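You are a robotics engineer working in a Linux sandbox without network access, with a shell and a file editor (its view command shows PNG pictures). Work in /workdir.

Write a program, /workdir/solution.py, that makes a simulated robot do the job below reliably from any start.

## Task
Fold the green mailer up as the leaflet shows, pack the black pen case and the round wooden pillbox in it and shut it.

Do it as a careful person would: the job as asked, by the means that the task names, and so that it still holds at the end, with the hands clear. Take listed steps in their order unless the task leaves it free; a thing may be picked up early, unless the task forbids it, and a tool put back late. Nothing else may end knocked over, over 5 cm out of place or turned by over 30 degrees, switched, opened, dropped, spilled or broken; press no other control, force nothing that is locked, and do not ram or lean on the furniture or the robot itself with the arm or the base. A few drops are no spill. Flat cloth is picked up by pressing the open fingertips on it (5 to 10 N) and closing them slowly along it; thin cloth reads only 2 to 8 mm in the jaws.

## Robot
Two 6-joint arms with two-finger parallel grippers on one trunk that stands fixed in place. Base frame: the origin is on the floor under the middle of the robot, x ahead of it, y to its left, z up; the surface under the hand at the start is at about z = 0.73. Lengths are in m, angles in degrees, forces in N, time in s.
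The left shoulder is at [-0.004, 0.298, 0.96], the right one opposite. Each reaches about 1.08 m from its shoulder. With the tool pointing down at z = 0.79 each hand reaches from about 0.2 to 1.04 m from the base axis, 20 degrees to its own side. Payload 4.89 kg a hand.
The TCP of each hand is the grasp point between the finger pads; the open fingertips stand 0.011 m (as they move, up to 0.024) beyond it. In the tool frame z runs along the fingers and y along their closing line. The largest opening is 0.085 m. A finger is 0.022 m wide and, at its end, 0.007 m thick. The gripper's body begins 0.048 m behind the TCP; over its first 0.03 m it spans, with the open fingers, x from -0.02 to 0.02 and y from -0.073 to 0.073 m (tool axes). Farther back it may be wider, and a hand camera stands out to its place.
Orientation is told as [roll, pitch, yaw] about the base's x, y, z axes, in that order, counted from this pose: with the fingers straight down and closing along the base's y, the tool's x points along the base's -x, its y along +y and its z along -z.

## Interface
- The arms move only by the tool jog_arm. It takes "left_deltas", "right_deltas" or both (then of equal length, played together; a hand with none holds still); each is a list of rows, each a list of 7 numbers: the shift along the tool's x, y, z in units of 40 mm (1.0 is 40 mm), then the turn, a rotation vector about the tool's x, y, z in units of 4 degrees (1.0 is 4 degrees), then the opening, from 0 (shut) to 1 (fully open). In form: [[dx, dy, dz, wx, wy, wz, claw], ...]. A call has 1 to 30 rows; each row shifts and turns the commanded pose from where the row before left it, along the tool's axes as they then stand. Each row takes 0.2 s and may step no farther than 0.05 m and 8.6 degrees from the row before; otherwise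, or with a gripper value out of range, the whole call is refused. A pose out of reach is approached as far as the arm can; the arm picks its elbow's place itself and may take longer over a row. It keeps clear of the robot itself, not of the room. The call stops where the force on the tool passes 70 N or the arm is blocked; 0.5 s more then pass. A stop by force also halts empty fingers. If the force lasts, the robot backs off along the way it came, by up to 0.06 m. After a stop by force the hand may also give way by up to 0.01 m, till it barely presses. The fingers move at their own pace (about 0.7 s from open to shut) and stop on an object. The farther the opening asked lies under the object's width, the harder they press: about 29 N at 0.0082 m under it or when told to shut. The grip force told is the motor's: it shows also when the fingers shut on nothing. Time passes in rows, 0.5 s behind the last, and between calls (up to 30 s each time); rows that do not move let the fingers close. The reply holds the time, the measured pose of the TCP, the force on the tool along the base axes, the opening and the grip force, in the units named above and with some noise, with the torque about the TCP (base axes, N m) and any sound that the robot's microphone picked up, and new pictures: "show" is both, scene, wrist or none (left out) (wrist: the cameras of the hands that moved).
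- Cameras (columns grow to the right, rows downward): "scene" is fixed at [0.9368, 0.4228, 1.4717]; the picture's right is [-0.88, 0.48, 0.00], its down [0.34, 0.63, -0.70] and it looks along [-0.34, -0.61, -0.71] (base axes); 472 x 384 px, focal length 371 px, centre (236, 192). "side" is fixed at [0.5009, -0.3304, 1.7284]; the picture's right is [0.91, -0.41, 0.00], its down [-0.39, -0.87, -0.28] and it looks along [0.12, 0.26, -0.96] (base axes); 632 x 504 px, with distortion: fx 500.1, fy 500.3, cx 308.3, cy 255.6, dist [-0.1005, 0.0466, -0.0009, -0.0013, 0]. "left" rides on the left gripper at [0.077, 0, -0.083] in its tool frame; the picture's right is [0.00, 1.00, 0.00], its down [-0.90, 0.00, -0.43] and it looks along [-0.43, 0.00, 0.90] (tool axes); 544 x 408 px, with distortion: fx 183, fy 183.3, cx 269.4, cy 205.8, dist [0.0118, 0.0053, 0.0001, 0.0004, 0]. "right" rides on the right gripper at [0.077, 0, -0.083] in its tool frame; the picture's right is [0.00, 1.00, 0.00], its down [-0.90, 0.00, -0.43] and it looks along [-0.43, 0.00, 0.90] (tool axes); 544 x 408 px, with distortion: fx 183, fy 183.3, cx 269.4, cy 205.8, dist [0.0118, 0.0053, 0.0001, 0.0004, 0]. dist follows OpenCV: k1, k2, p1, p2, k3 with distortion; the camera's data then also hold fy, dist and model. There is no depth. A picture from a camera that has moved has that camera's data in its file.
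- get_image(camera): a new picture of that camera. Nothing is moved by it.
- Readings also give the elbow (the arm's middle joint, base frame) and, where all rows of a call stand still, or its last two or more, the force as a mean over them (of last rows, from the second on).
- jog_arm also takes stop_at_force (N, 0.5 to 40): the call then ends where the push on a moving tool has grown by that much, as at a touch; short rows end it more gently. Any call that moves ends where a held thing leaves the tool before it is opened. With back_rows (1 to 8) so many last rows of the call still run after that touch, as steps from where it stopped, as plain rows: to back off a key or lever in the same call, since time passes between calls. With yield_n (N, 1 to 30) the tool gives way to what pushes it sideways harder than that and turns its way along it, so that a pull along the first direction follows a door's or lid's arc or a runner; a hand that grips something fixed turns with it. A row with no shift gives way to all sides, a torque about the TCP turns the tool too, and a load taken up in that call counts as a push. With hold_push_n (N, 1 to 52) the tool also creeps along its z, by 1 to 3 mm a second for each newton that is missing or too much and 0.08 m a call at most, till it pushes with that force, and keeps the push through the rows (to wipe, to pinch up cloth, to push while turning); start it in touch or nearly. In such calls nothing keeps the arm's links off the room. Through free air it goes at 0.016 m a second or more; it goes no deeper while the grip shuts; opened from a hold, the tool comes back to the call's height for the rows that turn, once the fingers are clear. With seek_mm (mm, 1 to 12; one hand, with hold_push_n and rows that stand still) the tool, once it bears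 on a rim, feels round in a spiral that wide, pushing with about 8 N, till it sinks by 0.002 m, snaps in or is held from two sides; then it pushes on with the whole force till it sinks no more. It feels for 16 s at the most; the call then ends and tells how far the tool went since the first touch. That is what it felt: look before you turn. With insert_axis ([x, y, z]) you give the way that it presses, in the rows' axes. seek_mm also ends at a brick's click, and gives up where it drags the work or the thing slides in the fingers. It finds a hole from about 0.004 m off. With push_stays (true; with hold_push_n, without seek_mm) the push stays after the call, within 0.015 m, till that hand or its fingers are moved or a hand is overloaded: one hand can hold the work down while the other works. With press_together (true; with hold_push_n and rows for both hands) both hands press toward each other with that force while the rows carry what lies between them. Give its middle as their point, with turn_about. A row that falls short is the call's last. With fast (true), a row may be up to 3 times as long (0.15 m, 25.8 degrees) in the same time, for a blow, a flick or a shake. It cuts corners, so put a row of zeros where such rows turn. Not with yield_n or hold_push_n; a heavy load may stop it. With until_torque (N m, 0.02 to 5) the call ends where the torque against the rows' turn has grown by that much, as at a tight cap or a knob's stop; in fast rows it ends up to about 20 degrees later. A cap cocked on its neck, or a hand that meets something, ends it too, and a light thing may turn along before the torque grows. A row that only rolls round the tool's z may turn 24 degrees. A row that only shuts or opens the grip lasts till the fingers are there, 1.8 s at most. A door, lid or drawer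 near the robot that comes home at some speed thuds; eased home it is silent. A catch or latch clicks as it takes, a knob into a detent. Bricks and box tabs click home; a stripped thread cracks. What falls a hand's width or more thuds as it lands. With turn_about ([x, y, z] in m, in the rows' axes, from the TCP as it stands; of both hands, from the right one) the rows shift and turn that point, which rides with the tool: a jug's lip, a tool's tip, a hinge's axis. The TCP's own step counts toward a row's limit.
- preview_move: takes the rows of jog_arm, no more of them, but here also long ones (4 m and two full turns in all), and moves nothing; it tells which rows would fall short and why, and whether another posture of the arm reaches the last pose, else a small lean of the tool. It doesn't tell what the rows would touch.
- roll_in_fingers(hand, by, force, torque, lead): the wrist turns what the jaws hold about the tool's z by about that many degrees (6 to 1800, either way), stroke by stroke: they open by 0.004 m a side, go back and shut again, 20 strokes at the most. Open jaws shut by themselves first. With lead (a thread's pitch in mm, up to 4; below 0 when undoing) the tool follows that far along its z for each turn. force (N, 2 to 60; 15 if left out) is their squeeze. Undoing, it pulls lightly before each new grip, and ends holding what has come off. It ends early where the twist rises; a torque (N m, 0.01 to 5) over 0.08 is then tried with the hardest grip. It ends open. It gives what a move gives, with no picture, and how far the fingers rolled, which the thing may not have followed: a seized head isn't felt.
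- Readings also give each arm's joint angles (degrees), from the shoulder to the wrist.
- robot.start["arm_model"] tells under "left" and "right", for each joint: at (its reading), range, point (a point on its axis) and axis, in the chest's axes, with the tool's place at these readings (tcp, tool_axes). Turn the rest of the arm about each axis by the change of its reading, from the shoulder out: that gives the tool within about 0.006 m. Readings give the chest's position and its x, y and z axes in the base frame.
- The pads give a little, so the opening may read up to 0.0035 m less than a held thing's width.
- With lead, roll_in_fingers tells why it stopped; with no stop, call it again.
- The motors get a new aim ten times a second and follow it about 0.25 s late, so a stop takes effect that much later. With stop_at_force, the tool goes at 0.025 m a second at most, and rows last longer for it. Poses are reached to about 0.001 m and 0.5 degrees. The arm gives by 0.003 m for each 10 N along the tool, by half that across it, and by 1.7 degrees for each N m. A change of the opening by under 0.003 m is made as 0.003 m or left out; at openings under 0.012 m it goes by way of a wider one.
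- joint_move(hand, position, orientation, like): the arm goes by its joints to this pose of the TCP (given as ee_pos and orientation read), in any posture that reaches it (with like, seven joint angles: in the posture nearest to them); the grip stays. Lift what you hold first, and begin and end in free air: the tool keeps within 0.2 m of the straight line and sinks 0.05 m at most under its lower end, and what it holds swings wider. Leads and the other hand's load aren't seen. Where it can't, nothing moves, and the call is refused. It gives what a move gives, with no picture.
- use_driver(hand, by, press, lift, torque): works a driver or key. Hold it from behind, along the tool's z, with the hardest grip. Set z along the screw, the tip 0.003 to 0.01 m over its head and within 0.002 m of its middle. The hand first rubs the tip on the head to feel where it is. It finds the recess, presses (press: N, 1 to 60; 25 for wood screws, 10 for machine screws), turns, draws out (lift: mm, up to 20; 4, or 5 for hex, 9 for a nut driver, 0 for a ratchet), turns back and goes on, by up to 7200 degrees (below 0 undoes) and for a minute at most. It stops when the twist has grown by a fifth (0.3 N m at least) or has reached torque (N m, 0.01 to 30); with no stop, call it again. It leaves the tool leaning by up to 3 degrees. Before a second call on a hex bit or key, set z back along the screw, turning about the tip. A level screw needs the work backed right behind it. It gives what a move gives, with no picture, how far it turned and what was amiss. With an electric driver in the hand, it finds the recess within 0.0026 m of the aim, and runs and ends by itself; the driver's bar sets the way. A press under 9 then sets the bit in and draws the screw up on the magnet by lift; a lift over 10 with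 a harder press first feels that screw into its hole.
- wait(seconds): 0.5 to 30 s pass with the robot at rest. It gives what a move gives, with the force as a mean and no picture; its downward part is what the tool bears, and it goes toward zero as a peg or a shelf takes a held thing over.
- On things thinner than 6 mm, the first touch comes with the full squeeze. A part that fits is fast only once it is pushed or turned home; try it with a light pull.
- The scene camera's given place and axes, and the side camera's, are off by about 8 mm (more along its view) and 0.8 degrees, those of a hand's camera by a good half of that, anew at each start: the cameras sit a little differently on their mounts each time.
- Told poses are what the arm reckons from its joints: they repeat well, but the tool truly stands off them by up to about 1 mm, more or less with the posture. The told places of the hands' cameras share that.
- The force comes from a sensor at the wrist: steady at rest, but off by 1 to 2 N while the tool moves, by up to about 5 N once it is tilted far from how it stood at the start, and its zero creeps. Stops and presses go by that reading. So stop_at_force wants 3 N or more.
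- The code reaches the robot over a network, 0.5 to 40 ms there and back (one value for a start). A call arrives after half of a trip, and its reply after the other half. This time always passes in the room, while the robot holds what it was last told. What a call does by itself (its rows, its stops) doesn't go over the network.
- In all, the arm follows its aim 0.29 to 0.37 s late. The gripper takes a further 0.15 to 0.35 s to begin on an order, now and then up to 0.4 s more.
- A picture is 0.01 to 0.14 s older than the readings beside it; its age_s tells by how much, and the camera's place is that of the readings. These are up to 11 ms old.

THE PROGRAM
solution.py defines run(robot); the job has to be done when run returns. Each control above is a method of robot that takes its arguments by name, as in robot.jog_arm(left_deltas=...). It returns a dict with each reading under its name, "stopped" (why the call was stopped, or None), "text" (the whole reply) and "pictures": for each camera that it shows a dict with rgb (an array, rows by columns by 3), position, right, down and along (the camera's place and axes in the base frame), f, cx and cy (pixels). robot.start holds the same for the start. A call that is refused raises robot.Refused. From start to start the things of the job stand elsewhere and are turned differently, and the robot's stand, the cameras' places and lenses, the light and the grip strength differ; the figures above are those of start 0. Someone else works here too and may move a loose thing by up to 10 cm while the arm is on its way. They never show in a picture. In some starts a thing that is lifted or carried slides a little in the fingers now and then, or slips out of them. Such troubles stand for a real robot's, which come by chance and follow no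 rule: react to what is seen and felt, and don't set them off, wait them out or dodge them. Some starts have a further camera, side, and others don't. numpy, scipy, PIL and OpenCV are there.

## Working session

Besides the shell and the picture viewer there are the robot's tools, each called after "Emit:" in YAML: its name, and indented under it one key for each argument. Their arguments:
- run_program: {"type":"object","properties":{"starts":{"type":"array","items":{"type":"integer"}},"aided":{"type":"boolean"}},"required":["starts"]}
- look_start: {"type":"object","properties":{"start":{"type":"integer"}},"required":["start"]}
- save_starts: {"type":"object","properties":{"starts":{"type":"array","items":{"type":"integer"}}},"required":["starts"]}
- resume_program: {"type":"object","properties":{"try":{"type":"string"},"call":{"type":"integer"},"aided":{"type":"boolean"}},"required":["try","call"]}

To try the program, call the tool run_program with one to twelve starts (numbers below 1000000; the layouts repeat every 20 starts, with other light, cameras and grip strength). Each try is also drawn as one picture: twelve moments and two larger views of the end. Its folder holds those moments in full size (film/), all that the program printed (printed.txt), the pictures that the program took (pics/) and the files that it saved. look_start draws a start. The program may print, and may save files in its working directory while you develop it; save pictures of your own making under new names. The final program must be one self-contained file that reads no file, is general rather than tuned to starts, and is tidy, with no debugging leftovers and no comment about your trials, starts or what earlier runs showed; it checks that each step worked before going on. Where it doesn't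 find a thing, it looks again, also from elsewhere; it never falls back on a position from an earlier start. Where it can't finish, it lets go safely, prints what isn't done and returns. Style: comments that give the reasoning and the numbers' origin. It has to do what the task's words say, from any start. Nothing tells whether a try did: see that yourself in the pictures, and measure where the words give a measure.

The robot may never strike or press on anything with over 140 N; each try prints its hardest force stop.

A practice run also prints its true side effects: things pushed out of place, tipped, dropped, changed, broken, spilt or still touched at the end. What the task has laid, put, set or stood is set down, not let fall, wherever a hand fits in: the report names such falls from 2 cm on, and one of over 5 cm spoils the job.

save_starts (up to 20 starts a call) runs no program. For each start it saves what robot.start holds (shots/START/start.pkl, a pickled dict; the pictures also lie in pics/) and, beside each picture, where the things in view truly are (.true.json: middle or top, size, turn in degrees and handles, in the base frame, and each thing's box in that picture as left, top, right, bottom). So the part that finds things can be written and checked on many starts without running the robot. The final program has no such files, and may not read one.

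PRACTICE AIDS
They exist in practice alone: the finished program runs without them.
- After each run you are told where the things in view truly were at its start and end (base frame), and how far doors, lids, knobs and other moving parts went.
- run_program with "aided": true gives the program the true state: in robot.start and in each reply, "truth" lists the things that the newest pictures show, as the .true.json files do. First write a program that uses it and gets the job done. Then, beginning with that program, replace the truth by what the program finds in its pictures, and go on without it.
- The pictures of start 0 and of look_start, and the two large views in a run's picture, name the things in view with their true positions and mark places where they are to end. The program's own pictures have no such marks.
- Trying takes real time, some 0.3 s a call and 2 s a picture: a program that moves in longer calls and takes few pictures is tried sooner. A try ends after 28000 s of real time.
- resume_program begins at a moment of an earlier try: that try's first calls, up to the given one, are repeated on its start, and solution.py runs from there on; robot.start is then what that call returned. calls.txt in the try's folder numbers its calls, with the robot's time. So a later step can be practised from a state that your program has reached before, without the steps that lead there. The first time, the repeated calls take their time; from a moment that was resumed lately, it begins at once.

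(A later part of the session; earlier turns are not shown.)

```bash
cd /workdir; cat src/3_table.py src/4_paths.py
```

```text
# ---------------------------------------------------------------- the table and what lies on it

CELL = 4.0                              # of the maps, which cover all that the arms reach
GRID = np.dstack(np.meshgrid(np.arange(100, 1300, CELL), np.arange(-1100, 1100, CELL), indexing="ij"))
ORIGIN = Frame(0, 0, 0, 0)
THINGS = {"pen case": (135, 36, 19), "pillbox": (51, 51, 20)}      # length, width, height


def level(points, height):
    return np.dstack([points, np.full(points.shape[:2], height)])


def stamp(shapes, margin=0):
    """Outlines, widened by a margin, as map cells round their origin."""
    half = round(340 / CELL)
    cells = np.ones((2 * half + 1, 2 * half + 1), np.uint8)
    for corners in shapes:
        cv2.fillPoly(cells, [np.int32(8 * (corners[:, 1::-1] / CELL + half))], 0, shift=3)
    return np.float32(cv2.distanceTransform(cells, cv2.DIST_L2, 5) * CELL <= margin)


def find_blank(views, height):
    """The flat blank's place and turn to a cell and 5 degrees, or None."""
    green = np.float32(np.any([view.sample(level(GRID, height + BOARD))[..., 0] > GREEN for view in views], 0))
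    best = 0.45, None                   # hands and arms may hide half of it
    for yaw in range(-180, 180, 5):
        shapes = outlines(Frame(0, 0, 0, yaw), {})
        pattern = (2 * stamp(shapes) - stamp(shapes, 24)) / stamp(shapes).sum()
        score = cv2.filter2D(green, -1, pattern, borderType=cv2.BORDER_CONSTANT)
        if score.max() > best[0]:
            best = score.max(), Frame(*GRID.reshape(-1, 2)[score.argmax()], height, yaw)
    return best[1]


def learn_table_colour(views, blank):
    """Most of a band 15 to 60 mm round the flat blank is table."""
    shapes = outlines(ORIGIN, {})
    cells = np.argwhere(stamp(shapes, 60) > stamp(shapes, 15)) * CELL - 340
    band = blank.to_base(level(cells[None], 0))
    for camera in {view.camera for view in views}:
        camera.table = np.nanmedian(np.hstack([view.sample(band) for view in views if view.camera is camera])[0], 0)


def square(middle, half, cell):
    """A grid like GRID round a point."""
    return np.dstack(np.meshgrid(*[sweep(-half, half, cell)] * 2, indexing="ij")) + middle[:2]


def find_thing(views, name, grid, floor, allowed=True):
    """The frame (X along it) of a thing that lies at height `floor` within the grid, or None.

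    Its top is unlike both table and card up to its outline, and all four sides end there.
    """
    length, width, height = THINGS[name]
    colours = np.array([view.sample(level(grid, floor + height)) for view in views])
    _, less_blue, darker = np.moveaxis(np.array([[[view.camera.table]] for view in views]) - colours, -1, 0)
    if name == "pillbox":               # its wood is over 0.8 less blue than the table
        like = np.interp(less_blue, [0.5, 0.8], [0, 1])
    else:                               # darker than the table in shade, or 0.3 less blue where it glares
        like = np.interp(np.maximum(darker, 0) + 8 * less_blue, [0.9, 1.35], [0, 1])
    # Hands differ from view to view, so the view that is least like the thing counts.
    like = np.float32(np.nan_to_num(np.fmin.reduce(like * ~(colours[..., 0] > GREEN))))
    cell = grid[1, 0, 0] - grid[0, 0, 0]
    offsets = square(ORIGIN.origin, cell * round((length / 2 + 15) / cell), cell)
    best = 0.42, None                   # the things reach 0.5 to 0.9, what merely resembles them 0.4
    for yaw in [0] if name == "pillbox" else np.arange(0, 180, 1.5 * cell):
        u, v = np.moveaxis(offsets @ turn(0, 0, yaw)[:2, :2], -1, 0)
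        ends, flanks = abs(u) - length / 2, abs(v) - width / 2
        outside = np.hypot(u, v) - width / 2 if name == "pillbox" else np.maximum(ends, flanks)
        contrasts = []
        for part in ((ends > flanks) & (u > 0), (ends > flanks) & (u < 0), (ends <= flanks) & (v > 0), (ends <= flanks) & (v < 0)):
            inner, outer = (part & (abs(outside - band) < 5) for band in (-5, 5))
            contrasts.append(cv2.filter2D(like, -1, np.float32(inner / inner.sum() - outer / outer.sum())))
        score = (2 * np.min(contrasts, 0) + np.mean(contrasts, 0)) / 3 * allowed
        if score.max() > best[0]:
            best = score.max(), Frame(*grid.reshape(-1, 2)[score.argmax()], floor, yaw)
    find_thing.score = best[0]; find_thing.like = like
    return best[1]


class Table:
    """The table's front edge, its ends, and the free room on it."""

    def __init__(self, views, blank):
        points = level(GRID, blank.origin[2])
        colours = [view.sample(points) for view in views]
        # Only the table has its colour, so one view of it proves a cell bare.
        bare = np.any([view.is_table(colour) for view, colour in zip(views, colours)], 0)
        under_blank = np.zeros(bare.shape, np.uint8)
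        for corners in outlines(blank, {}):
            cv2.fillPoly(under_blank, [np.int32(np.round((corners[:, 1::-1] - GRID[0, 0, ::-1]) / CELL))], 1)
        free = cv2.morphologyEx(np.uint8(bare) | cv2.dilate(under_blank, np.ones((5, 5))), cv2.MORPH_OPEN, np.ones((3, 3)))
        parts = cv2.connectedComponents(free, connectivity=4)[1]
        free = parts == parts[under_blank > 0][0]
        self.frame = self.front_edge(points[free & bare], blank)
        x, y, _ = np.moveaxis(self.frame.from_base(points), -1, 0)
        front = free & (y < 300)
        self.ends = np.percentile(x[front], [0.1, 99.9])
        behind = free & (abs(x - self.frame.from_base(blank.origin)[0]) < 150)
        self.depth = np.percentile(y[behind], 97)
        self.top = (y > 0) & (y < self.depth + 100) & (x > self.ends[0]) & (x < self.ends[1])
        # Card may overhang the front edge, up to the robot's trunk.
        free |= (y < 2 * CELL) & (x > self.ends[0]) & (x < self.ends[1]) & (GRID[..., 0] > 160)
        self.gaps = CELL * (cv2.distanceTransform(np.uint8(free), cv2.DIST_L2, 5)
                            - cv2.distanceTransform(np.uint8(~free), cv2.DIST_L2, 5))

    @staticmethod
    def front_edge(points, blank):
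        """The frame on the front edge, Y inward: of all lines that bound the table, the best filled."""
        best = 0, None
        for yaw in bearing(blank.origin) - 90 + sweep(-60, 60, 0.25):
            inward = points[:, :2] @ (-sin(yaw), cos(yaw))
            edge = np.percentile(inward, 0.3)
            count = np.sum(abs(inward - edge - 4) < 6)
            if count > best[0]:
                best = count, Frame(-sin(yaw) * edge, cos(yaw) * edge, blank.origin[2], yaw)
        return best[1]

    def gap(self, places, points):
        """For each place, the least distance from these points to anything on the table."""
        cells = np.int32(np.round((placed(places, points)[..., :2] - GRID[0, 0]) / CELL))
        return self.gaps[tuple(np.moveaxis(np.clip(cells, 0, np.array(self.gaps.shape) - 1), -1, 0))].min(-1)

    def inside(self, points):
        """How far points lie inside the front edge."""
        return self.frame.from_base(points)[..., 1]

    def slack(self, side, tcp, along):
        """The arm's slack, with a wall taken to stand at the table's ends and behind the free part."""
        joints = wrist_joints(side, tcp, along)
        x, y, _ = np.moveaxis(self.frame.from_base(joints), -1, 0)
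        room = np.min([x - self.ends[0] - 64, self.ends[1] - 64 - x, self.depth - y], (0, 1))
        return np.minimum(arm_slack(side, joints), room)

    def reach(self, places, side, path):
        """For each place of the mailer, the arm's least slack along a fingertip path."""
        tcp, axes, _ = zip(*(Frame(0, 0, self.frame.origin[2], 0).pose(side, *tip) for tip in path))
        along = placed(places * (0, 0, 1), np.array(axes)[..., 2])
        return self.slack(side, placed(places, tcp), along).min(-1)

    def places(self, along, inside, turns):
        """All combinations of distances along and inside the edge and turns against it."""
        x, y, turns = np.reshape(np.meshgrid(along, inside, turns), (3, -1))
        return np.column_stack([self.frame.to_base(np.column_stack([x, y, 0 * x]))[:, :2], self.frame.yaw + turns])

    def route(self, box, goal, folds):
        """Places from the box to the goal: slide, turn about MIDDLE where there is room, slide."""
        start, end = (np.array([*frame.to_base(MIDDLE)[:2], frame.yaw]) for frame in (box, goal))
        spots = np.vstack([start, end, self.places(sweep(*self.ends, 16), sweep(100, 260, 16), 0)])[:, :2]
        short = wrap(goal.yaw - box.yaw)
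        routes = []
        for spot, change in itertools.product(spots, (short, short - math.copysign(360, short))):
            stops = start, (*spot, box.yaw), (*spot, box.yaw + change), (*end[:2], box.yaw + change)
            routes.append(np.vstack([np.linspace(a, b, 21)[1:] for a, b in zip(stops, stops[1:])]))
        routes = np.array(routes)
        # A degree moves the rim by 4.4 mm. Room under 20 mm makes a stretch count many times over.
        steps = np.linalg.norm(np.diff(routes, axis=1, prepend=np.tile(start, (len(routes), 1, 1))) * (1, 1, 4.4), axis=2)
        gaps = self.gap(routes, footprint(folds) - MIDDLE)
        best = np.argmin(np.sum(steps * (1 + (lack(gaps, 20) / 4) ** 2), 1))
        travelled = np.cumsum([0, *steps[best]])
        route = np.column_stack([np.interp(sweep(0, travelled[-1], 15), travelled, column)
                                 for column in np.vstack([start, routes[best]]).T])
        route[:, :2] = placed(route, [-MIDDLE])[:, 0, :2]
        return route, gaps[best].min()


def footprint(folds):
    return rims(ORIGIN, folds, UP)[0][::3] * (1, 1, 0)


# ---------------------------------------------------------------- fingertip paths

class Tip:
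    """A pose of the right hand in the mailer's frame: between the fingertips, tool axes, opening."""

    def __init__(self, place, axes, opening=0):
        self.place, self.axes, self.opening = np.array(place, float), axes, opening

    def __iter__(self):
        return iter((self.place, self.axes, self.opening))

    def shifted(self, x=0, y=0, z=0):
        return Tip(self.place + (x, y, z), self.axes, self.opening)

    def drawn_back(self, distance):
        return self.shifted(*-distance * self.axes[:, 2])

    def opened(self, opening):
        return Tip(self.place, self.axes, opening)


HOME = Tip((190, 60, 250), lean(15, 0))         # the camera overlooks the box, upright lid and all
ASIDE = HOME.shifted(70, 0, 30)                 # out of the other hand's way
BESIDE = Tip((160, -50, 160), lean(20, 0, 45))  # on the way to the front, clear of folded wings


def wall_axes(end, angle):
    """Directions up the front (end -1) or back (+1) wall and out of its outer face."""
    return np.array([0, end * cos(angle), sin(angle)]), np.array([0, end * sin(angle), -cos(angle)])


def on_wall(end, angle, x, up):
    """A point of the wall's outer face, so far up from its crease."""
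    along, outside = wall_axes(end, angle)
    return (x, end * HINGE, BOARD / 2) + up * along + BOARD / 2 * outside


def resting(x, y, axes, opening=0):
    """A finger that rests on flat card."""
    return Tip(touching(np.array([x, y, BOARD]), UP, axes), axes, opening)


HOLD_BACK = resting(45, 102, lean(25, 20, 60))
HOLD_BASE = resting(45, 8, lean(28, 0))
# Two fingers, so that the blank cannot turn; the second leans toward an arm at full stretch.
HOLD_SIDE = resting(185, 0, lean(15, 0, 90), 70), resting(195, 0, turn(0, 0, -45) @ lean(25, 0, 90), 60)


def hook(y, z, tilt=30):
    """The open hand, leaning over the table's edge, with its near finger's pad ending at y, z."""
    return Tip((40, y + 42.5 * cos(tilt), z + 42.5 * sin(tilt)), lean(0, -tilt, 90), 85)


def hook_lift(angle, crease=-HINGE):
    """The near finger lifts the card, 14 mm from its front edge, about the crease at this Y."""
    return hook(*on_wall(-1, angle, 0, crease + 106.5)[1:] + (crease + HINGE, 0))


HOOK_IN = [hook(-138, 45, 15), hook(-130, 0, 25), hook(-112, -28)]
TIP_UP = [hook_lift(angle, HINGE) for angle in sweep(0, 84, 8.4)]
# The far finger comes down on the base in an arc that pushes it neither back nor forward.
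ROCK_DOWN = [hook(-17 - 105 * cos(angle), -39 + 105 * sin(angle)) for angle in sweep(46, 4, 7)]


def wall_grip(angle, x=40, up=42, out=0):
    """Pinches the front wall from above its edge."""
    return Tip((x, -HINGE, BOARD / 2) + up * wall_axes(-1, angle)[0], turn(90 - angle, 0, 0) @ lean(out, 0, 90))


def wall_hold(angle):
    """The pinch that holds the box, leaning out of the other hand's way."""
    return wall_grip(angle, 50, 44, 30)


def front_press(angle):
    """Beyond 123 degrees the hand has no room to turn; its near finger alone presses on."""
    return Tip(on_wall(-1, angle, 40, 46) + 7 * np.array([0, cos(33), -sin(33)]), turn(-33, 0, 0) @ lean(0, 0, 90), 14)


FRONT_OVER = [*map(wall_grip, sweep(67, 123, 8)), *map(front_press, (123, *sweep(123, 154, 5)))]


def lid_push(angle, back=0, up=None):
    """Turns the back wall by the lid that stands on it: at the flap's edge, or lower on its face."""
    along, outside = wall_axes(1, angle)
    axes, x = lean(np.interp(angle, [50, 125], [28, 10]), back), np.interp(angle, [50, 125], [25, 0])
    if up is None:
        return Tip((x, HINGE + 12.5, -20.5) + 233 * along, axes)
    return Tip(touching(on_wall(1, angle, x, up), outside, axes), axes)


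BACK_UP = [lid_push(angle, np.interp(angle, [45, 80], [-6, 0])) for angle in sweep(27, 92, 6.5)]
ROUND_LID = [Tip((170, 0, 120), lean(20, 0, 50)), Tip((180, 200, BACK_UP[0].place[2]), lean(20, -6)), BACK_UP[0].shifted(105)]
# The finger slides down to the wall itself, so that the lid's own crease is spared.
BACK_OVER = [lid_push(*values) for values in (
    (102, 6, 208), (112, 15, 205), (122, 22, 170), (128, 22, 110), (134, 18, 60), (141, 11, 54), (148, 5, 52))]
RIGHTING = [lid_push(52).shifted(170, 0, 0), lid_push(52).shifted(85), *map(lid_push, (*sweep(52, 102, 7), 95, 88, 81)),
            lid_push(81).shifted(z=50), Tip((150, 100, 270), HOME.axes)]
FLAP_SWING = (-25, 0, 30, 60, 90, 130, 165)     # angles at which the leans below are given


def flap_push(crease, outward, angle, radius, axes):
    """The shut finger on the outer face of an ear or wing that swings in about an upright crease."""
    along, outside = cos(angle) * ACROSS - sin(angle) * outward, sin(angle) * ACROSS + cos(angle) * outward
    return Tip(touching(crease + radius * along + BOARD / 2 * outside, outside, axes), axes)


def ear_push(end, wall, angle):
    def at(*values):
        return np.interp(angle, FLAP_SWING, values)

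    along, outward = wall_axes(end, wall)
    if end > 0:                         # the hand has to stay clear of the lid and its wing
        height, axes = at(22, 22, 22, 22, 24, 28, 28), lean(at(52, 52, 48, 42, 28, 10, 3), at(8, 0, -10, -18, -25, -27, -28))
    else:
        height, axes = 34, lean(12, at(-10, -10, -7, -3, 0, 0, 0))
    return flap_push((90, end * HINGE, BOARD / 2) + height * along, outward, angle, at(34, 34, 36, 38, 38, 38, 38), axes)


LID_HINGE = np.array([0, HINGE, 66.5])


def lid_axes(angle):
    """Directions along the lid (or flap) and out of its outer face; 0 is upright, 90 shut."""
    return wall_axes(1, 90 + angle)


def wing_push(angle):
    def at(*values):
        return np.interp(angle, FLAP_SWING, values)

    axes = lean(at(45, 45, 42, 36, 26, 10, 3), at(8, 0, -10, -18, -25, -27, -28))
    return flap_push(LID_HINGE + (82, 0, 42), BACK, angle, 38, axes)


def swing(push, *approach):
    """In to 168 degrees, and gently out again while the card springs back."""
    return ([*(push(-25).shifted(*shift) for shift in approach), *map(push, sweep(-25, 168, 12))],
            [*map(push, sweep(150, 70, 16)), push(70).drawn_back(70)])


def ear_legs(front_wall, back_wall):
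    back, back_out = swing(functools.partial(ear_push, 1, back_wall), (40, 0, 45), (25, 0, 0))
    front, front_out = swing(functools.partial(ear_push, -1, front_wall), (0, 0, 70))
    return back, [*back_out, Tip((150, -50, 110), front[0].axes), *front], front_out


WING_LEGS = swing(wing_push, (45, 0, 45), (25, 0, 0))


def tipped(tip, angle):
    """The pose that tips a held box backward about its back edge."""
    axes, pivot = turn(-angle, 0, 0), np.array([0, 58.0, 0])
    return Tip(pivot + axes @ (tip.place - pivot), axes @ tip.axes, tip.opening)


def heading(angle):
    return np.array([cos(angle), 0, sin(angle)])


def side_lift(angle, y=-8, opening=0):
    """A finger's flank on the side wall's free edge, the fingertip 22 mm under it."""
    axes, edge = lean(np.interp(angle, [40, 90], [30, 14]), -4), (93.3, y, BOARD / 2) + 137 * heading(angle)
    return Tip(edge + 22 * axes[:, 2] - (11 + opening / 2) * axes[:, 1], axes, opening)


def roll(bend):
    """The inner finger rolls the inner wall over while the outer one backs the outer wall."""
    crease, outside = (93.3, -8, 66.5) + 6.9 * heading(90 + bend / 2), heading(bend)
    axes = lean(np.interp(bend, [0, 100, 165], [20, 22, 0]), -4)
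    point = crease + np.interp(bend, [0, 130, 180], [46, 44, 40]) * heading(90 + bend) + BOARD / 2 * outside
    opening = 62 if bend < 90 else (97 - point[0]) / -axes[0, 1]
    corners = np.array([(0, opening / 2 + y, z) for y, z in ((0, 0), (7, 0), (12, -9))]) @ axes.T
    return Tip(point - corners[np.argmin(corners @ outside)], axes, opening)


def astride(z, opening=0, out=0, x=90):
    """A finger on either side of the double wall. Leaning so, the palm meets its top at z = 15."""
    return Tip((x, 15, z), lean(out, -32), opening)


UNDER_SIDE = side_lift(16, -32)
ROLL = [*map(roll, sweep(0, 150, 10))]
# The tabs drag on the base for the last 15 degrees: a deep pinch, turned outward, gets them over.
DEEP_PINCH = [astride(27, 40, -4, 84), astride(19, 40, -10, 89), *(astride(19, 0, out) for out in (-10, -10, -10, -7, -4, -1, 2, 0, 0))]


def flap_grip(lid, flap):
    knee = LID_HINGE + 30 * ACROSS + 109.7 * lid_axes(lid)[0]
    return Tip(knee + 14 * lid_axes(lid + flap)[0], turn(lid + flap, 0, 0) @ lean(0, 0, 90))


def flap_bend(part):
    """The lid is bent back as the flap is bent forward, so that the hand turns by 60 degrees only."""
    return flap_grip(-45 * part, 105 * part)


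SET_DOWN = {"pen case": 0, "pillbox": -19}      # Y in the box; the case is then pushed back

OFF_BOX = Tip((150, -50, 140), lean(10, 0, 45))
OVER_BOX = Tip((-70, -40, 150), lean(-8, 0, 90))    # the camera then sees the whole floor


def shove(x, y, z):
    """A finger in the box. The hand leans away from the front wall at first, then from the flap."""
    return Tip((x, y, z), lean(0, np.interp(y, [-40, 0], [6, -7])))


def on_lid(lid, up):
    along, outside = lid_axes(lid)
    return LID_HINGE + up * along + BOARD / 2 * outside


def straddle(lid, flap):
    """Near finger on the flap, far finger on the lid, 50 mm apart: both angles are guided."""
    along, outside = lid_axes(lid + flap)
    near = LID_HINGE + 109.7 * lid_axes(lid)[0] + 37 * along + BOARD / 2 * outside
    depth = (on_lid(lid, 0) - near) @ lid_axes(lid)[1]
    tilt = max(-8, lid - 90 + math.degrees(math.asin(min(1, depth / 50))))
    across = np.array([0, cos(tilt), sin(tilt)])
    return Tip(near + max(0, 7 * across @ outside) * outside + 25 * across, lean(0, -tilt, 90), 50)


def lid_press(lid, up, tilt=10):
    """The far finger alone on the lid."""
    return Tip(on_lid(lid, up) - 25 * np.array([0, cos(tilt), sin(tilt)]), lean(0, -tilt, 90), 50)


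# (lid, flap): the flap is bent far enough in for its edge to pass behind the front wall.
TUCK = [straddle(*angles) for angles in (
    (-19, 57), (-10, 59), (0, 62), (10, 66), (20, 72), (28, 80), (35, 90), (41, 100), (46, 110),
    (50, 116), (54, 119), (58, 119), (62, 117), (65, 115))]
SHUT = [lid_press(69, 62, 20), lid_press(72, 70, 17), lid_press(75, 78, 13),
        *(lid_press(angle, 78 + 1.3 * (angle - 75)) for angle in sweep(78, 87, 3)), lid_press(90, 98).shifted(z=-8)]
HOLD_RIM = Tip((100, 0, 65.7), lean(25, 0, 90))  # the finger's edge lies across the double wall's top
```

```bash
cd /workdir; sed -n 1,330p src/5_job.py
```

```text
# ---------------------------------------------------------------- the job

TABLE_HEIGHT = 730.0                    # as the task states; a finger checks it
ENDS = {"front wall": (76, 98), "back wall": (55, 110)}     # the side walls will set both upright
OPEN_LID = {"lid": (-35, 0), "flap": (40, 75)}              # as they rest once the flap is creased


class Job:
    def __init__(self, robot):
        self.robot, self.hands = robot, Hands(robot)
        self.cameras = {side: Camera() for side in NAME}
        self.box = self.table = None
        self.folds, self.things, self.locked = {}, {}, set()
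        self.opener = self.creaser = RIGHT

    # ---- moving

    def go(self, side, *path, **options):
        return self.hands.move({side: [self.box.pose(side, *tip) for tip in path]}, **options)

    def reachable(self, side, pose):
        """The pose, shifted level by as little as gives the arm some slack."""
        shifts = level(square(ORIGIN.origin, 300, 10), 0).reshape(-1, 3)
        tcp, along = pose[0] + shifts, pose[1][:, 2]
        slack = self.table.slack(side, tcp, along) if self.table else arm_slack(side, wrist_joints(side, tcp, along))
        return tcp[np.argmin(np.linalg.norm(shifts, axis=1) + 10 * lack(slack, 25))], *pose[1:]

    def station(self, frame, tip, sides=NAME):
        """Takes the hands to mirrored places from which to look."""
        self.hands.move({side: [self.reachable(side, frame.pose(side, *tip))] for side in sides})

    def home(self, *sides):
        self.station(self.box, HOME, sides or NAME)

    def aloft(self, pose):
        """The pose, raised if need be to clear the upright lid."""
        return pose[0] + lack(pose[0][2] - self.box.origin[2], 270) * UP, *pose[1:]

    def rise(self):
        self.hands.move({side: [self.aloft(self.hands.aim[side])] for side in NAME})

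    def press(self, side, tip, depth=12):
        """The arm gives, so 12 mm too deep holds the card down with about 22 N."""
        self.go(side, tip.shifted(z=60), tip.shifted(z=6))
        self.go(side, tip.shifted(z=-depth), step=6)

    def let_go(self):
        """Frees pinched card, draws each hand back along its fingers and lifts it."""
        for side in sorted(NAME, key=self.hands.pinching):
            opening = self.hands.opening(side) + 22 * self.hands.pinching(side)
            tcp, axes = self.hands.measured(side)
            if tcp[2] < self.box.origin[2] + 245:
                back = tcp - 70 * axes[:, 2], axes, opening
                with contextlib.suppress(Failed):
                    self.hands.move({side: [(tcp, axes, opening)] * 3 + [back, self.aloft(back)]})

    # ---- looking

    def views(self, sides=NAME):
        self.hands.wait(0.5)            # pictures are up to 0.14 s older than their camera's place
        return [View(self.robot.get_image(camera=NAME[side])["pictures"][NAME[side]], self.cameras[side],
                     self.hands.opening(side)) for side in sides]

    def look(self, *creases, sides=NAME):
        """Measures where the mailer is and how far the creases named are folded."""
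        views, free = self.views(sides), [name for name in creases if "ear" not in name]
        box, folds = search_mailer(views, self.box, self.folds, free)
        self.box, self.folds, self.agreement = fit_mailer(views, box, folds, free, spans=(9, 5, 3))
        self.folds.update({name: ear_angle(views, self.box, self.folds, name) for name in creases if "ear" in name})
        return views

    def review(self, *creases):
        """Takes both hands to where they overlook the mailer, and looks."""
        if self.folds.get("front wall", 0) < 45:        # the flat blank may lie any way round
            self.station(Frame(*self.box.to_base(MIDDLE), self.table.frame.yaw), HOME.shifted(y=-50))
            return self.look(*creases)
        self.home()
        return self.look(*dict.fromkeys([*creases, *(() if self.locked else ENDS)]))

    def check_unmoved(self, side):
        """Someone may have moved the mailer while the other hand was on its way to it."""
        before = self.box
        self.look(sides=[side])
        if np.linalg.norm((self.box.place - before.place) * (1, 1, 2)) > 10:
            raise Failed("the mailer has moved")
        self.box = before               # two cameras had measured it better than one

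    def map_table(self, height):
        """Finds the blank, and learns from it how the hands' cameras sit. Maps the table."""
        for rise in (0, 40, 80):
            middle = self.box.to_base(MIDDLE)
            stand, views = Frame(*middle, bearing(middle) - 90), []
            # Turning the hands about their axes tells a camera's error from the blank's place.
            for x, y, spin in ((230, -50, -45), (170, -50, 10), (160, -20, 90)):
                self.station(stand, Tip((x, y, 260 + rise), lean(0, 0, spin)))
                views += self.views()
            box = find_blank(views, height)
            if box:
                learn_table_colour(views, box)
                self.box, _, self.agreement = fit_mailer(views, box, {}, (), self.cameras.values(), (14, 8, 4, 3))
                if self.agreement > 0.8:
                    self.table = Table(views, self.box)
                    self.things = {name: find_thing(views, name, GRID, height, self.table.top) for name in THINGS}
                    return
        raise Failed("the flat mailer was not found")

    def survey(self):
        views = [View(picture, Camera(), 85 if name in NAME.values() else None)
                 for name, picture in self.robot.start["pictures"].items()]
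        # If the first pictures do not show the blank, the hands begin straight ahead at half reach.
        self.box = find_blank(views, TABLE_HEIGHT) or Frame(600, 0, TABLE_HEIGHT, -90)
        self.map_table(TABLE_HEIGHT)
        self.review()
        tcp, axes, _ = self.plan_stroke(np.array([self.box.place] * 2))[RIGHT][0]
        self.hands.move({RIGHT: [(tcp + 130 * UP, axes, 0), (tcp + 30 * UP, axes, 0)]})
        self.hands.move({RIGHT: [(tcp - 30 * UP, axes, 0)]}, stop_at_force=4)
        higher = self.hands.measured(RIGHT)[0][2] - tcp[2]
        self.rise()
        if abs(higher) > BOARD + 2:     # less may be the finger's landing beside the card
            self.map_table(TABLE_HEIGHT + higher)

    # ---- sliding the flat blank

    def plan_edge_place(self):
        """Where along the edge, and with which hands, the front and back walls are creased."""
        # The front wall overhangs by 33 mm: room for a finger, with the base still well on the table.
        places = self.table.places(sweep(*self.table.ends, 10), 88, 0)
        distance = np.linalg.norm(places[:, :2] - self.box.origin[:2], axis=1)
        reach = self.table.reach
        options = []
        for opener, creaser in ((RIGHT, RIGHT), (LEFT, LEFT), (RIGHT, LEFT), (LEFT, RIGHT)):
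            slack = np.min([reach(places, opener, HOOK_IN + TIP_UP), reach(places, -opener, [HOLD_BACK, HOLD_BASE]),
                            reach(places, creaser, FRONT_OVER + ROUND_LID + BACK_UP + BACK_OVER),
                            np.max([reach(places, -creaser, [tip]) for tip in HOLD_SIDE], 0)], 0)
            cost = lack(self.table.gap(places, footprint({})), 45) + lack(slack, 40) + 10 * lack(slack, 5)
            cost += 0.1 * distance + 30 * (opener != creaser) + 5 * (opener == LEFT)
            options.append((cost.min(), opener, creaser, tuple(places[cost.argmin()])))
        _, self.opener, self.creaser, place = min(options)
        return self.box.moved_to(place)

    def plan_stroke(self, route):
        """Two fingers that slide the blank along as much of the route as they can: {side: poses}."""
        spots = level(np.dstack(np.meshgrid(sweep(-210, 210, 30), sweep(-90, 270, 30))), BOARD).reshape(-1, 3)
        card = cv2.erode(stamp(outlines(ORIGIN, {}), CELL), np.ones((13, 13)))
        spots = spots[card[tuple(np.int32((spots[:, :2].T + 340) / CELL))] > 0]
        tracks = placed(route, spots) + self.box.origin[2] * UP
        axes, usable = {}, {}
        for side in NAME:
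            # Each hand leans toward its own shoulder: it reaches farther and leaves the other room.
            away = bearing(tracks.mean((0, 1)) - shoulder(side))
            axes[side] = turn(20 * sin(away), -20 * cos(away), 0) @ DOWN
            slack = self.table.slack(side, tracks - 24 * axes[side][:, 2], axes[side][:, 2])
            usable[side] = (slack > 10) & (self.table.inside(tracks) > 20)
        apart = tracks[:, :, None, 1] - tracks[:, None, :, 1]
        rows = np.cumprod(usable[LEFT][:, :, None] & usable[RIGHT][:, None] & (apart > 170), 0).sum(0)
        off_middle = np.linalg.norm(spots - MIDDLE, axis=1)
        score = rows + np.minimum(apart.min(0), 240) / 1000 - np.maximum.outer(off_middle, off_middle) / 3000
        pair = np.unravel_index(score.argmax(), score.shape)
        if rows[pair] < 2:
            raise Failed("the hands cannot reach the blank")
        return {side: [(touching(point, UP, axes[side]) - 24 * axes[side][:, 2], axes[side], 0)
                       for point in tracks[:rows[pair], spot]] for side, spot in zip((LEFT, RIGHT), pair)}

    def bring_to_edge(self):
        """Card cannot be pinched off the table, so the front wall is slid out over the edge."""
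        goal = self.plan_edge_place()

        def raised(strokes, index, *heights):
            return {side: [(path[index][0] + height * UP, *path[index][1:]) for height in heights]
                    for side, path in strokes.items()}

        for _ in range(12):
            x, y, _ = goal.from_base(self.box.origin)
            if abs(x) < 12 and abs(y) < 3.5 and abs(wrap(self.box.yaw - goal.yaw)) < 1.5:
                return
            route, self.gap = self.table.route(self.box, goal, {})
            strokes, planned = self.plan_stroke(route), self.box
            self.hands.move(raised(strokes, 0, 130))
            self.look()
            if np.linalg.norm(self.box.place - planned.place) < 15:
                # 6 mm too deep is about 10 N a finger; the pads grip card better than the table does.
                self.hands.move(raised(strokes, 0, 25, 4, -6))
                self.hands.move({side: [(tcp - 6 * UP, *rest) for tcp, *rest in path] for side, path in strokes.items()})
                self.hands.move(raised(strokes, -1, -6, 6, 60))
                self.box = self.box.moved_to(route[len(strokes[LEFT]) - 1])
            self.review()
        raise Failed("the blank would not slide to the table's edge")

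    # ---- front and back walls

    def start_back_crease(self, side):
        """Nothing gets under the lid, so the base is tipped up against the held back wall instead."""
        self.press(-side, HOLD_BACK)
        self.check_unmoved(side)
        self.go(side, *HOOK_IN, *TIP_UP)
        self.hands.wait(4)
        self.go(side, *TIP_UP[-2:2:-1])
        self.go(-side, HOLD_BACK.shifted(z=6), HOLD_BACK.shifted(z=105))
        # Rocking the base back onto the table lifts the lid.
        self.go(side, *ROCK_DOWN)
        self.go(-side, HOLD_BASE.shifted(z=95))
        self.press(-side, HOLD_BASE)
        self.go(side, *HOOK_IN[1::-1])
        self.home(side)
        self.folds["back wall"] = 38
        self.look("back wall")
        if self.folds["back wall"] < 28:
            raise Failed("the lid has not risen far enough for a finger to get under it")

    def hold_side(self, side):
        tip = max(HOLD_SIDE, key=lambda tip: min(self.table.reach(self.box.place, side, [tip]), 30))
        self.press(side, tip)
        return tip

    def check_pinch(self, side, panel):
        if not self.hands.pinching(side):
            raise Failed(f"the {panel} is not between the fingers")

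    def pinch(self, side, grip, panel="front wall", opening=36):
        """Comes down over a panel's free edge and closes on it."""
        around = grip.opened(opening)
        self.go(side, around.drawn_back(70), around.drawn_back(35))
        if not self.go(side, around, stop_at_force=6):
            raise Failed(f"the fingers have missed the {panel}")
        self.go(side, grip, grip, grip)
        self.check_pinch(side, panel)

    def lift_front(self, side):
        """Lifts the front wall to 60 degrees, where it lies along the fingers, and closes on it."""
        self.go(side, *HOOK_IN, *map(hook_lift, sweep(0, 60, 12)))
        grip = wall_grip(60)
        self.go(side, *(grip.shifted(*(opening / 2 - 1.5) * np.array([0, cos(30), sin(30)])).opened(opening)
                        for opening in (70, 50, 30, 12)), grip, grip)
        self.check_pinch(side, "front wall")

    def release_front(self, side, first, last):
        """Follows the wall as it springs back, opening on the way."""
        angles = sweep(first, last, 8)
        path = [wall_grip(angle).opened(opening) for angle, opening in zip(angles, np.linspace(16, 30, len(angles)))]
        self.go(side, *path, path[-1].drawn_back(60))

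    def begin_ends(self):
        """Gets both walls off the table. Ends with the front one pinched; gives the holding finger."""
        if self.folds.get("front wall", 0) > 45:
            hold = self.hold_side(-self.creaser)
            self.go(self.creaser, BESIDE)
            self.pinch(self.creaser, wall_grip(self.folds["front wall"]))
            return hold
        self.bring_to_edge()
        side = self.opener
        self.start_back_crease(side)
        self.lift_front(side)
        self.go(-side, HOLD_BASE.shifted(10, 0, 25), Tip((110, 0, 60), lean(22, 0, 30)))
        hold = self.hold_side(-side)
        if side != self.creaser:        # that arm is too far off to lean over the box
            self.go(side, *map(wall_grip, sweep(67, 99, 8)))
            self.hands.wait(3)
            self.release_front(side, 91, 60)
            leaving, hold = hold, self.hold_side(side)
            self.go(-side, leaving.shifted(z=6), leaving.shifted(z=110))
            self.pinch(-side, wall_grip(60), opening=46)
        return hold

    def fold_ends(self):
        """A crease keeps 0.6 of its deepest fold once held there, so both walls go to about 145."""
        hold, side = self.begin_ends(), self.creaser
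        self.go(side, *FRONT_OVER)
        self.hands.wait(12)
        self.go(side, *map(front_press, sweep(141, 123, 9)))
        self.release_front(side, 115, 86)
        self.go(side, *ROUND_LID, *BACK_UP)
        self.go(side, *BACK_OVER, step=25)
        self.hands.wait(12)
        self.go(side, *BACK_OVER[-2::-1], *BACK_UP[:-4:-1], step=25)
        self.go(side, BACK_UP[-3].shifted(z=60), Tip((150, 100, 270), HOME.axes))
        self.go(-side, hold.shifted(z=6), hold.shifted(z=120))

    # ---- holding and moving the box by its front wall

    @contextlib.contextmanager
    def holding(self, side):
        """This hand holds the box while the other one works."""
        grip = wall_hold(self.folds["front wall"])
        self.go(side, BESIDE.opened(36))
        self.pinch(side, grip)
        self.check_unmoved(-side)
        yield grip
        self.home(-side)
        self.go(side, grip, *[grip.opened(30)] * 3, grip.opened(30).drawn_back(70), BESIDE)

    @contextlib.contextmanager
    def steadying(self, side):
        """The same by a finger on a finished side wall, which leaves the box's opening free."""
        self.go(side, BESIDE, HOLD_RIM.shifted(30, 0, 60))
        self.press(side, HOLD_RIM, 8)
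        self.check_unmoved(-side)
        yield
        self.go(side, HOLD_RIM.shifted(z=10), BESIDE)

    def make_room(self, work, room=0):
        """Slides the box, if need be, to where the arms reach the paths in `work` ({side: path})."""
        table, here = self.table, self.table.frame.from_base(self.box.origin)
        places = np.vstack([self.box.place, table.places(here[0] + sweep(-330, 330, 15), sweep(100, 250, 15), sweep(-105, 105, 15))])
        slack = np.min([table.reach(places, side, path) for side, path in work.items()], 0)
        gap = table.gap(places, footprint(self.folds))
        support = table.inside(placed(places, CORNERS["base"])).min(-1)
        change = np.linalg.norm(np.column_stack([places[:, :2] - self.box.origin[:2], 2 * wrap(places[:, 2] - self.box.yaw)]), axis=1)
        cost = lack(slack, 40) + 10 * lack(slack, 8) + 2 * lack(gap, room + 10) + 10 * lack(support, 20) + 0.1 * change
        best = np.argmin(cost + 25 * (change > 0))
        self.why = slack[[0, best]], gap[[0, best]], support[[0, best]]
        if best == 0:
            return
        route, self.gap = table.route(self.box, self.box.moved_to(places[best]), self.folds)
        side = max(NAME, key=lambda side: table.reach(route, side, [wall_hold(self.folds["front wall"])]).min())
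        with self.holding(side) as grip:
            self.station(self.box.moved_to(route[-1]), ASIDE, [-side])
            self.hands.move({side: [self.box.moved_to(place).pose(side, *grip) for place in route]})
            self.box = self.box.moved_to(route[-1])
        self.review()

    # ---- ears, side walls, wings and flap

    def swing_in(self, side, legs):
        """The finger dwells between the legs, with the card folded right back, so that the crease sets."""
        self.go(side, *legs[0])
        for leg in legs[1:]:
            self.hands.wait(2)
            self.go(side, *leg)
```

```bash
cd /workdir; sed -n 331,630p src/5_job.py
```

```text
    def fold_ears(self, side):
        self.make_room({side: sum(ear_legs(*map(self.folds.get, ENDS)), []), -side: [wall_hold(88)]})
        with self.holding(-side):
            self.swing_in(side, ear_legs(*map(self.folds.get, ENDS)))

    def lift_side(self, side, grip):
        """Tipping the box lifts the flat side wall far enough for a finger to get under its edge."""
        under = UNDER_SIDE
        self.go(-side, *(tipped(grip, angle) for angle in (8, 15, 22)))
        self.go(side, Tip((200, -40, 130), under.axes), under.shifted(32, 0, 70), under.shifted(32, 0, -3),
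                under.shifted(z=-3), side_lift(20, -32), side_lift(25, -32))
        self.go(-side, tipped(grip, 15), tipped(grip, 8), grip, grip.shifted(z=-3))
        self.go(side, *(side_lift(angle, np.interp(angle, [25, 70], [-32, -8])) for angle in sweep(33, 97, 8)))
        self.hands.wait(3)
        self.go(side, *map(side_lift, sweep(88, 40, 12)), side_lift(35).shifted(z=90))

    def roll_side(self, side):
        """The wall rests at about 55 degrees. The open hand rights it and rolls the inner wall in."""
        raising = [side_lift(angle, opening=62) for angle in sweep(40, 88, 12)]
        self.go(side, raising[0].shifted(15, 0, 80), raising[0].shifted(15), *raising)
        self.go(side, *ROLL, step=12)
        self.hands.clicks = 0
        for _ in range(5):
            self.go(side, *DEEP_PINCH)
            # Outer wall, ear and inner wall are 9 mm thick.
            if 7.5 < self.hands.opening(side) < 11.5 and self.lock_side(side):
                return
        raise Failed("the inner wall's tabs have not clicked home")

    def lock_side(self, side):
        """The pinch brings the tabs over their slots but binds the wall; eased, it lets the palm
        drive them in. The two take turns while the push grows by 2.4 N a mm, to 60 N at most."""
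        self.go(side, *[astride(19, 14)] * 2, astride(6, 14), step=4)
        for z in (6, 0, -6, -9, -11, -13, -13, -14, -14):
            locked = self.hands.clicks >= 2             # one more turn, with 35 N at least, then seats them
            self.go(side, *[astride(z)] * 4, *[astride(z, 14)] * 3, step=4)
            if locked and z <= -6:
                break
        self.go(side, astride(15, 14), *[astride(15, 30)] * 2, astride(40, 30))
        return self.hands.clicks >= 2

    def fold_side(self, side):
        outer, top, inner = (f"{NAME[side]} {name}" for name in ("outer wall", "wall top", "inner wall"))
        if side in self.locked:
            return
        # Folding its ears presses the back wall outward, and a crease stays where it is pushed.
        righting = RIGHTING if self.folds["back wall"] < 83 else []
        self.make_room({side: [*righting, UNDER_SIDE.shifted(32), *ROLL, *DEEP_PINCH],
                        -side: [tipped(wall_hold(88), angle) for angle in (0, 22)]}, 20)
        with self.holding(-side) as grip:
            if righting:
                self.go(side, *righting)
                self.home(side)
            if self.folds.get(outer, 0) < 45:
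                self.lift_side(side, grip)
            self.go(-side, grip.shifted(z=-3))
            self.roll_side(side)
            # The ears that it has caught now hold the front and back walls upright.
            self.locked.add(side)
            self.folds.update({outer: 90, top: 90, inner: 90, **dict.fromkeys(ENDS, 88)})
            self.go(side, astride(90, 30), Tip((170, -8, 130), HOME.axes))

    def fold_wing(self, side):
        self.make_room({side: sum(WING_LEGS, []), -side: [wall_hold(88)]})
        with self.holding(-side) as grip:
            self.go(-side, grip.shifted(z=-3))
            self.swing_in(side, WING_LEGS)
            self.go(side, BESIDE)

    def abler_side(self, path):
        """The right arm, unless only the left reaches the path well."""
        return max((RIGHT, LEFT), key=lambda side: min(self.table.reach(self.box.place, side, path), 40))

    def fold_flap(self):
        bending = [*map(flap_bend, sweep(self.folds.get("flap", 0) / 105, 1, 0.08))]
        side = self.abler_side(bending)
        self.make_room({side: [bending[0].drawn_back(70), *bending], -side: [wall_hold(88)]})
        with self.holding(-side) as grip:
            self.go(-side, grip.shifted(z=-3))
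            self.go(side, Tip((130, 50, 270), lean(10, 0, 90), 70))
            self.pinch(side, bending[0], "flap", 70)
            self.go(side, *bending)
            self.hands.wait(3)
            eased = flap_bend(0.57).opened(40)
            self.go(side, *map(flap_bend, sweep(0.92, 0.57, 0.08)), *[eased] * 3, eased.drawn_back(70))

    # ---- packing

    def plan_grip(self, name, thing):
        """The hand, its axes at the thing and its axes in the box, for a grip across the thing's width."""
        if name == "pen case":
            choices = thing.yaw + np.array([0, 180]), (0, 180), (0, 7, -7, 14, -14), (0, 10, -10)
        else:                           # with the jaws along X, the hand can lean only away from the lid
            choices = range(0, 360, 15), [90], (0, 7, 14), [0]
        options = []
        for side, yaw, spin, tilt, cant in itertools.product((RIGHT, LEFT), *choices):
            # Leaning keeps the wrist off a wall. A tilt leaves the pads flat on the thing; a cant does not.
            axes = turn(0, 0, yaw) @ turn(cant, -tilt, 0) @ DOWN
            stowed = self.box.axes @ turn(0, 0, spin) @ turn(0, -tilt, 0) @ DOWN
            slack = min(self.table.slack(side, thing.origin + np.outer((30, 150), UP), axes[:, 2]).min(),
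                        self.table.slack(side, self.box.to_base((0, 0, 120)), stowed[:, 2]))
            # Within 125 degrees of the arm's direction, no short way round crosses the last joint's stop.
            first, last = (wrap(bearing(-hand[:, 0]) - bearing(place - shoulder(side)))
                           for hand, place in ((axes, thing.origin), (stowed, self.box.origin)))
            cost = 10 * (lack(slack, 15) + lack(125, max(abs(first), abs(last))) + lack(150, abs(first - last)))
            cost += abs(tilt) + 5 * abs(cant) + 0.1 * abs(first - last)
            cost += 20 * (side * self.box.from_base(thing.origin)[0] < 0)
            options.append((cost, len(options), side, axes, stowed))
        return min(options)[2:]

    def guesses(self, name):
        """Where the thing was last seen, then where it shows from one place after another."""
        yield self.things[name]
        for x, y in ((190, 60), (350, 150), (350, -50), (500, 100)):
            self.rise()
            self.station(Frame(*self.box.origin, self.table.frame.yaw), Tip((x, y, 280), lean(0, 0)))
            for view in self.views():
                yield find_thing([view], name, GRID, self.box.origin[2], self.table.top)

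    def over_thing(self, name):
        """Takes a hand over the thing and measures it from there. Gives its frame and the grip."""
        _, width, height = THINGS[name]
        for thing in filter(None, self.guesses(name)):
            for _ in range(3):
                side, axes, _ = self.plan_grip(name, thing)
                self.rise()
                self.station(self.box, ASIDE, [-side])
                # The camera, which is 77 mm beside the fingers, comes to stand over the thing.
                hover = self.reachable(side, (thing.origin + (height + 130) * UP - 60 * axes[:, 0], axes, width + 30))
                self.hands.move({side: [self.aloft(hover), hover]})
                guess, grid = thing, square(thing.origin, 180, 1.5)
                thing = find_thing(self.views([side]), name, grid, guess.origin[2], self.table.inside(level(grid, 0)) > 0)
                if not thing:
                    break
                plan = self.plan_grip(name, thing)
                if plan[0] == side and np.linalg.norm(thing.origin - guess.origin) < 25:
                    return thing, *plan
        raise Failed(f"the {name} was not found")

    def fetch(self, name):
        """Takes the thing from the table and sets it down in the box."""
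        width = THINGS[name][1]
        thing, side, axes, stowed = self.over_thing(name)
        self.things[name] = thing

        def at(origin, axes, up, opening=0):
            """Holds the thing `up` above the table, with the fingertips 6 mm over its underside."""
            return origin + (up + 6) * UP - tip_length(width) * axes[:, 2], axes, opening

        def boxed(x, y, up, opening=0):
            return at(self.box.to_base((x, y, 0)), stowed, up, opening)

        def move(*poses, **options):
            return self.hands.move({side: poses}, **options)

        def carry(*poses, **options):
            free = move(*poses, carrying=True, **options)
            if abs(self.hands.opening(side) - width) > 4:
                raise Failed(f"the {name} is not between the fingers")
            return free

        def release():
            tcp, axes, _ = self.hands.aim[side]
            move(*[(tcp, axes, width + 8)] * 3, (tcp + 30 * UP, axes, width + 8))

        move(at(thing.origin, axes, 25, width + 30))
        if not move(at(thing.origin, axes, 0, width + 30), stop_at_force=6):
            raise Failed(f"the fingers have missed the {name}")
        carry(*[at(thing.origin, axes, 0)] * 4)
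        self.things[name] = None
        # It travels low as far as the box's side, and crosses the wall in front of the wing.
        x, y, _ = self.box.from_base(thing.origin)
        gate = math.copysign(200 if y > -100 else min(abs(x), 200), x)
        clear = self.box.to_base((math.copysign(max(abs(x), abs(gate)), x), y, 0))
        way = [at(thing.origin, axes, 30), at(clear, axes, 30), boxed(gate, min(y, -45), 35),
               boxed(gate, min(y, -45), 88), boxed(0, -45, 88), boxed(0, SET_DOWN[name], 83)]
        carry(*way)
        touched = not carry(boxed(0, SET_DOWN[name], 20), step=25, stop_at_force=4)
        if touched or carry(boxed(0, SET_DOWN[name], -8), step=4, stop_at_force=4):
            # It has shifted in the fingers and caught on a wall: back it goes, to be taken anew.
            carry(*way[::-1])
            carry(at(thing.origin, axes, -8), step=4, stop_at_force=4)
            release()
            self.things[name] = thing
            raise Failed(f"the {name} did not come down on the box's floor")
        release()
        move(boxed(0, -25, 88, width + 8))
        self.go(side, OFF_BOX)

    def push_back(self, x, y):
        """The hand has no room beside the lid, so a finger pushes the pen case to the back wall."""
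        side = self.abler_side([shove(0, 0, 90)])
        x, start = side * x, max(y - 35, -42)
        self.make_room({side: [shove(x, start, 90), shove(x, 6, 11)], -side: [HOLD_RIM]})
        with self.steadying(-side):
            self.go(side, OFF_BOX, shove(x, start, 90), shove(x, start, 30))
            if not self.go(side, shove(x, start, 11), stop_at_force=4):
                raise Failed("there is no room for a finger in front of the pen case")
            self.go(side, shove(x, 0, 11), shove(x, 6, 11), step=8)
            self.go(side, shove(x, -10, 11), shove(x, -30, 95), OFF_BOX)

    def in_box(self, name):
        """The thing's X, Y and turn in the box, or None. Ends with both hands overlooking the box."""
        self.review()
        side, grid = self.abler_side([OVER_BOX]), square(self.box.origin, 150, 1.5)
        self.station(self.box, ASIDE, [-side])
        self.go(side, OFF_BOX, OVER_BOX)
        within = (abs(self.box.from_base(level(grid, 0))[..., :2]) < (70, 45)).all(-1)
        thing = find_thing(self.views([side]), name, grid, self.box.origin[2] + BOARD, within)
        self.go(side, OFF_BOX)
        self.home()
        return thing and (*self.box.from_base(thing.origin)[:2], wrap(2 * (thing.yaw - self.box.yaw)) / 2)

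    def pack(self, name):
        if self.things[name] or not self.in_box(name):
            self.fetch(name)
        for _ in range(3):
            place = self.inbox = self.in_box(name)
            if not place:
                raise Failed(f"the {name} is not in the box")
            x, y, turned = place
            # The pillbox needs the room up to Y = 7, the wings and the flap 5 mm along their walls.
            if (abs(x) < 50 and y > -25) if name == "pillbox" else (y - 25 * abs(sin(turned)) > 27):
                return
            if name == "pillbox":
                break
            self.push_back(x, y)
        raise Failed(f"the {name} lies where it is in the way")

    # ---- shutting

    def shut(self):
        """The lid has no catch: the flap holds it shut from behind the front wall."""
        side = self.abler_side(TUCK)
        self.make_room({side: TUCK + SHUT, -side: [HOLD_RIM]})
        start = TUCK[0]
        with self.steadying(-side):
            self.go(side, Tip((130, 60, 265), lean(5, -15, 90), 50), Tip((0, start.place[1] + 20, 255), start.axes, 50),
                    start.shifted(*25 * lid_axes(38)[1]), start)
            self.go(side, *TUCK, step=15)
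            self.go(side, *SHUT, step=5)
            self.hands.wait(3)
            self.go(side, SHUT[-1].shifted(z=18), SHUT[-1].shifted(z=100))

    # ---- the order of work

    def steps(self):
        """(what, how, {crease: the range of angles in which it has to rest afterwards})."""
        def each(what, action, creases, others, sides=(RIGHT, LEFT)):
            return [(what.format(NAME[side]), functools.partial(action, side),
                     {**{f"{NAME[side]} {name}": angles for name, angles in creases.items()}, **others}) for side in sides]

        return [("find the mailer", self.survey, {}),
                ("fold up the front and back walls", self.fold_ends, {**ENDS, "back wall": (72, 98)}),
                *each("fold in the {} ears", self.fold_ears, {"front ear": (78, 104), "back ear": (78, 104)}, ENDS),
                *each("roll in the {} wall", self.fold_side, {"outer wall": (80, 100)}, {}, (LEFT, RIGHT)),
                *each("fold the {} wing", self.fold_wing, {"wing": (78, 100)}, {"lid": (-15, 15)}),
                ("fold the flap", self.fold_flap, OPEN_LID),
                *((f"pack the {name}", functools.partial(self.pack, name), {}) for name in THINGS),
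                ("shut the lid", self.shut, {"lid": (84, FOLDED), "flap": (75, FOLDED)})]

    def attempt(self, action, creases):
        """Does a step and checks its creases. After trouble the hands let go, look and begin anew."""
        for tries_left in (2, 1, 0):
            try:
                action()
                if creases:
                    self.folds.update({name: np.mean(angles) for name, angles in creases.items()})
                    self.review(*creases)
                for name, (least, most) in creases.items():
                    if not least <= self.folds[name] <= most:
                        raise Failed(f"the {name} rests at {self.folds[name]:.0f} degrees")
                return
            except Failed as trouble:
                self.let_go()
                if not tries_left:
                    raise
                print(f"Trying again: {trouble}.")
                if self.table:
                    self.review(*creases)


def run(robot):
    job = Job(robot)
    steps = job.steps()
    for number, (_, action, creases) in enumerate(steps):
        try:
            job.attempt(action, creases)
        except Failed as trouble:
            print(f"Given up: {trouble}. Not done: " + "; ".join(step[0] for step in steps[number:]) + ".")
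            return
    print("The mailer is folded, packed and shut.")
```

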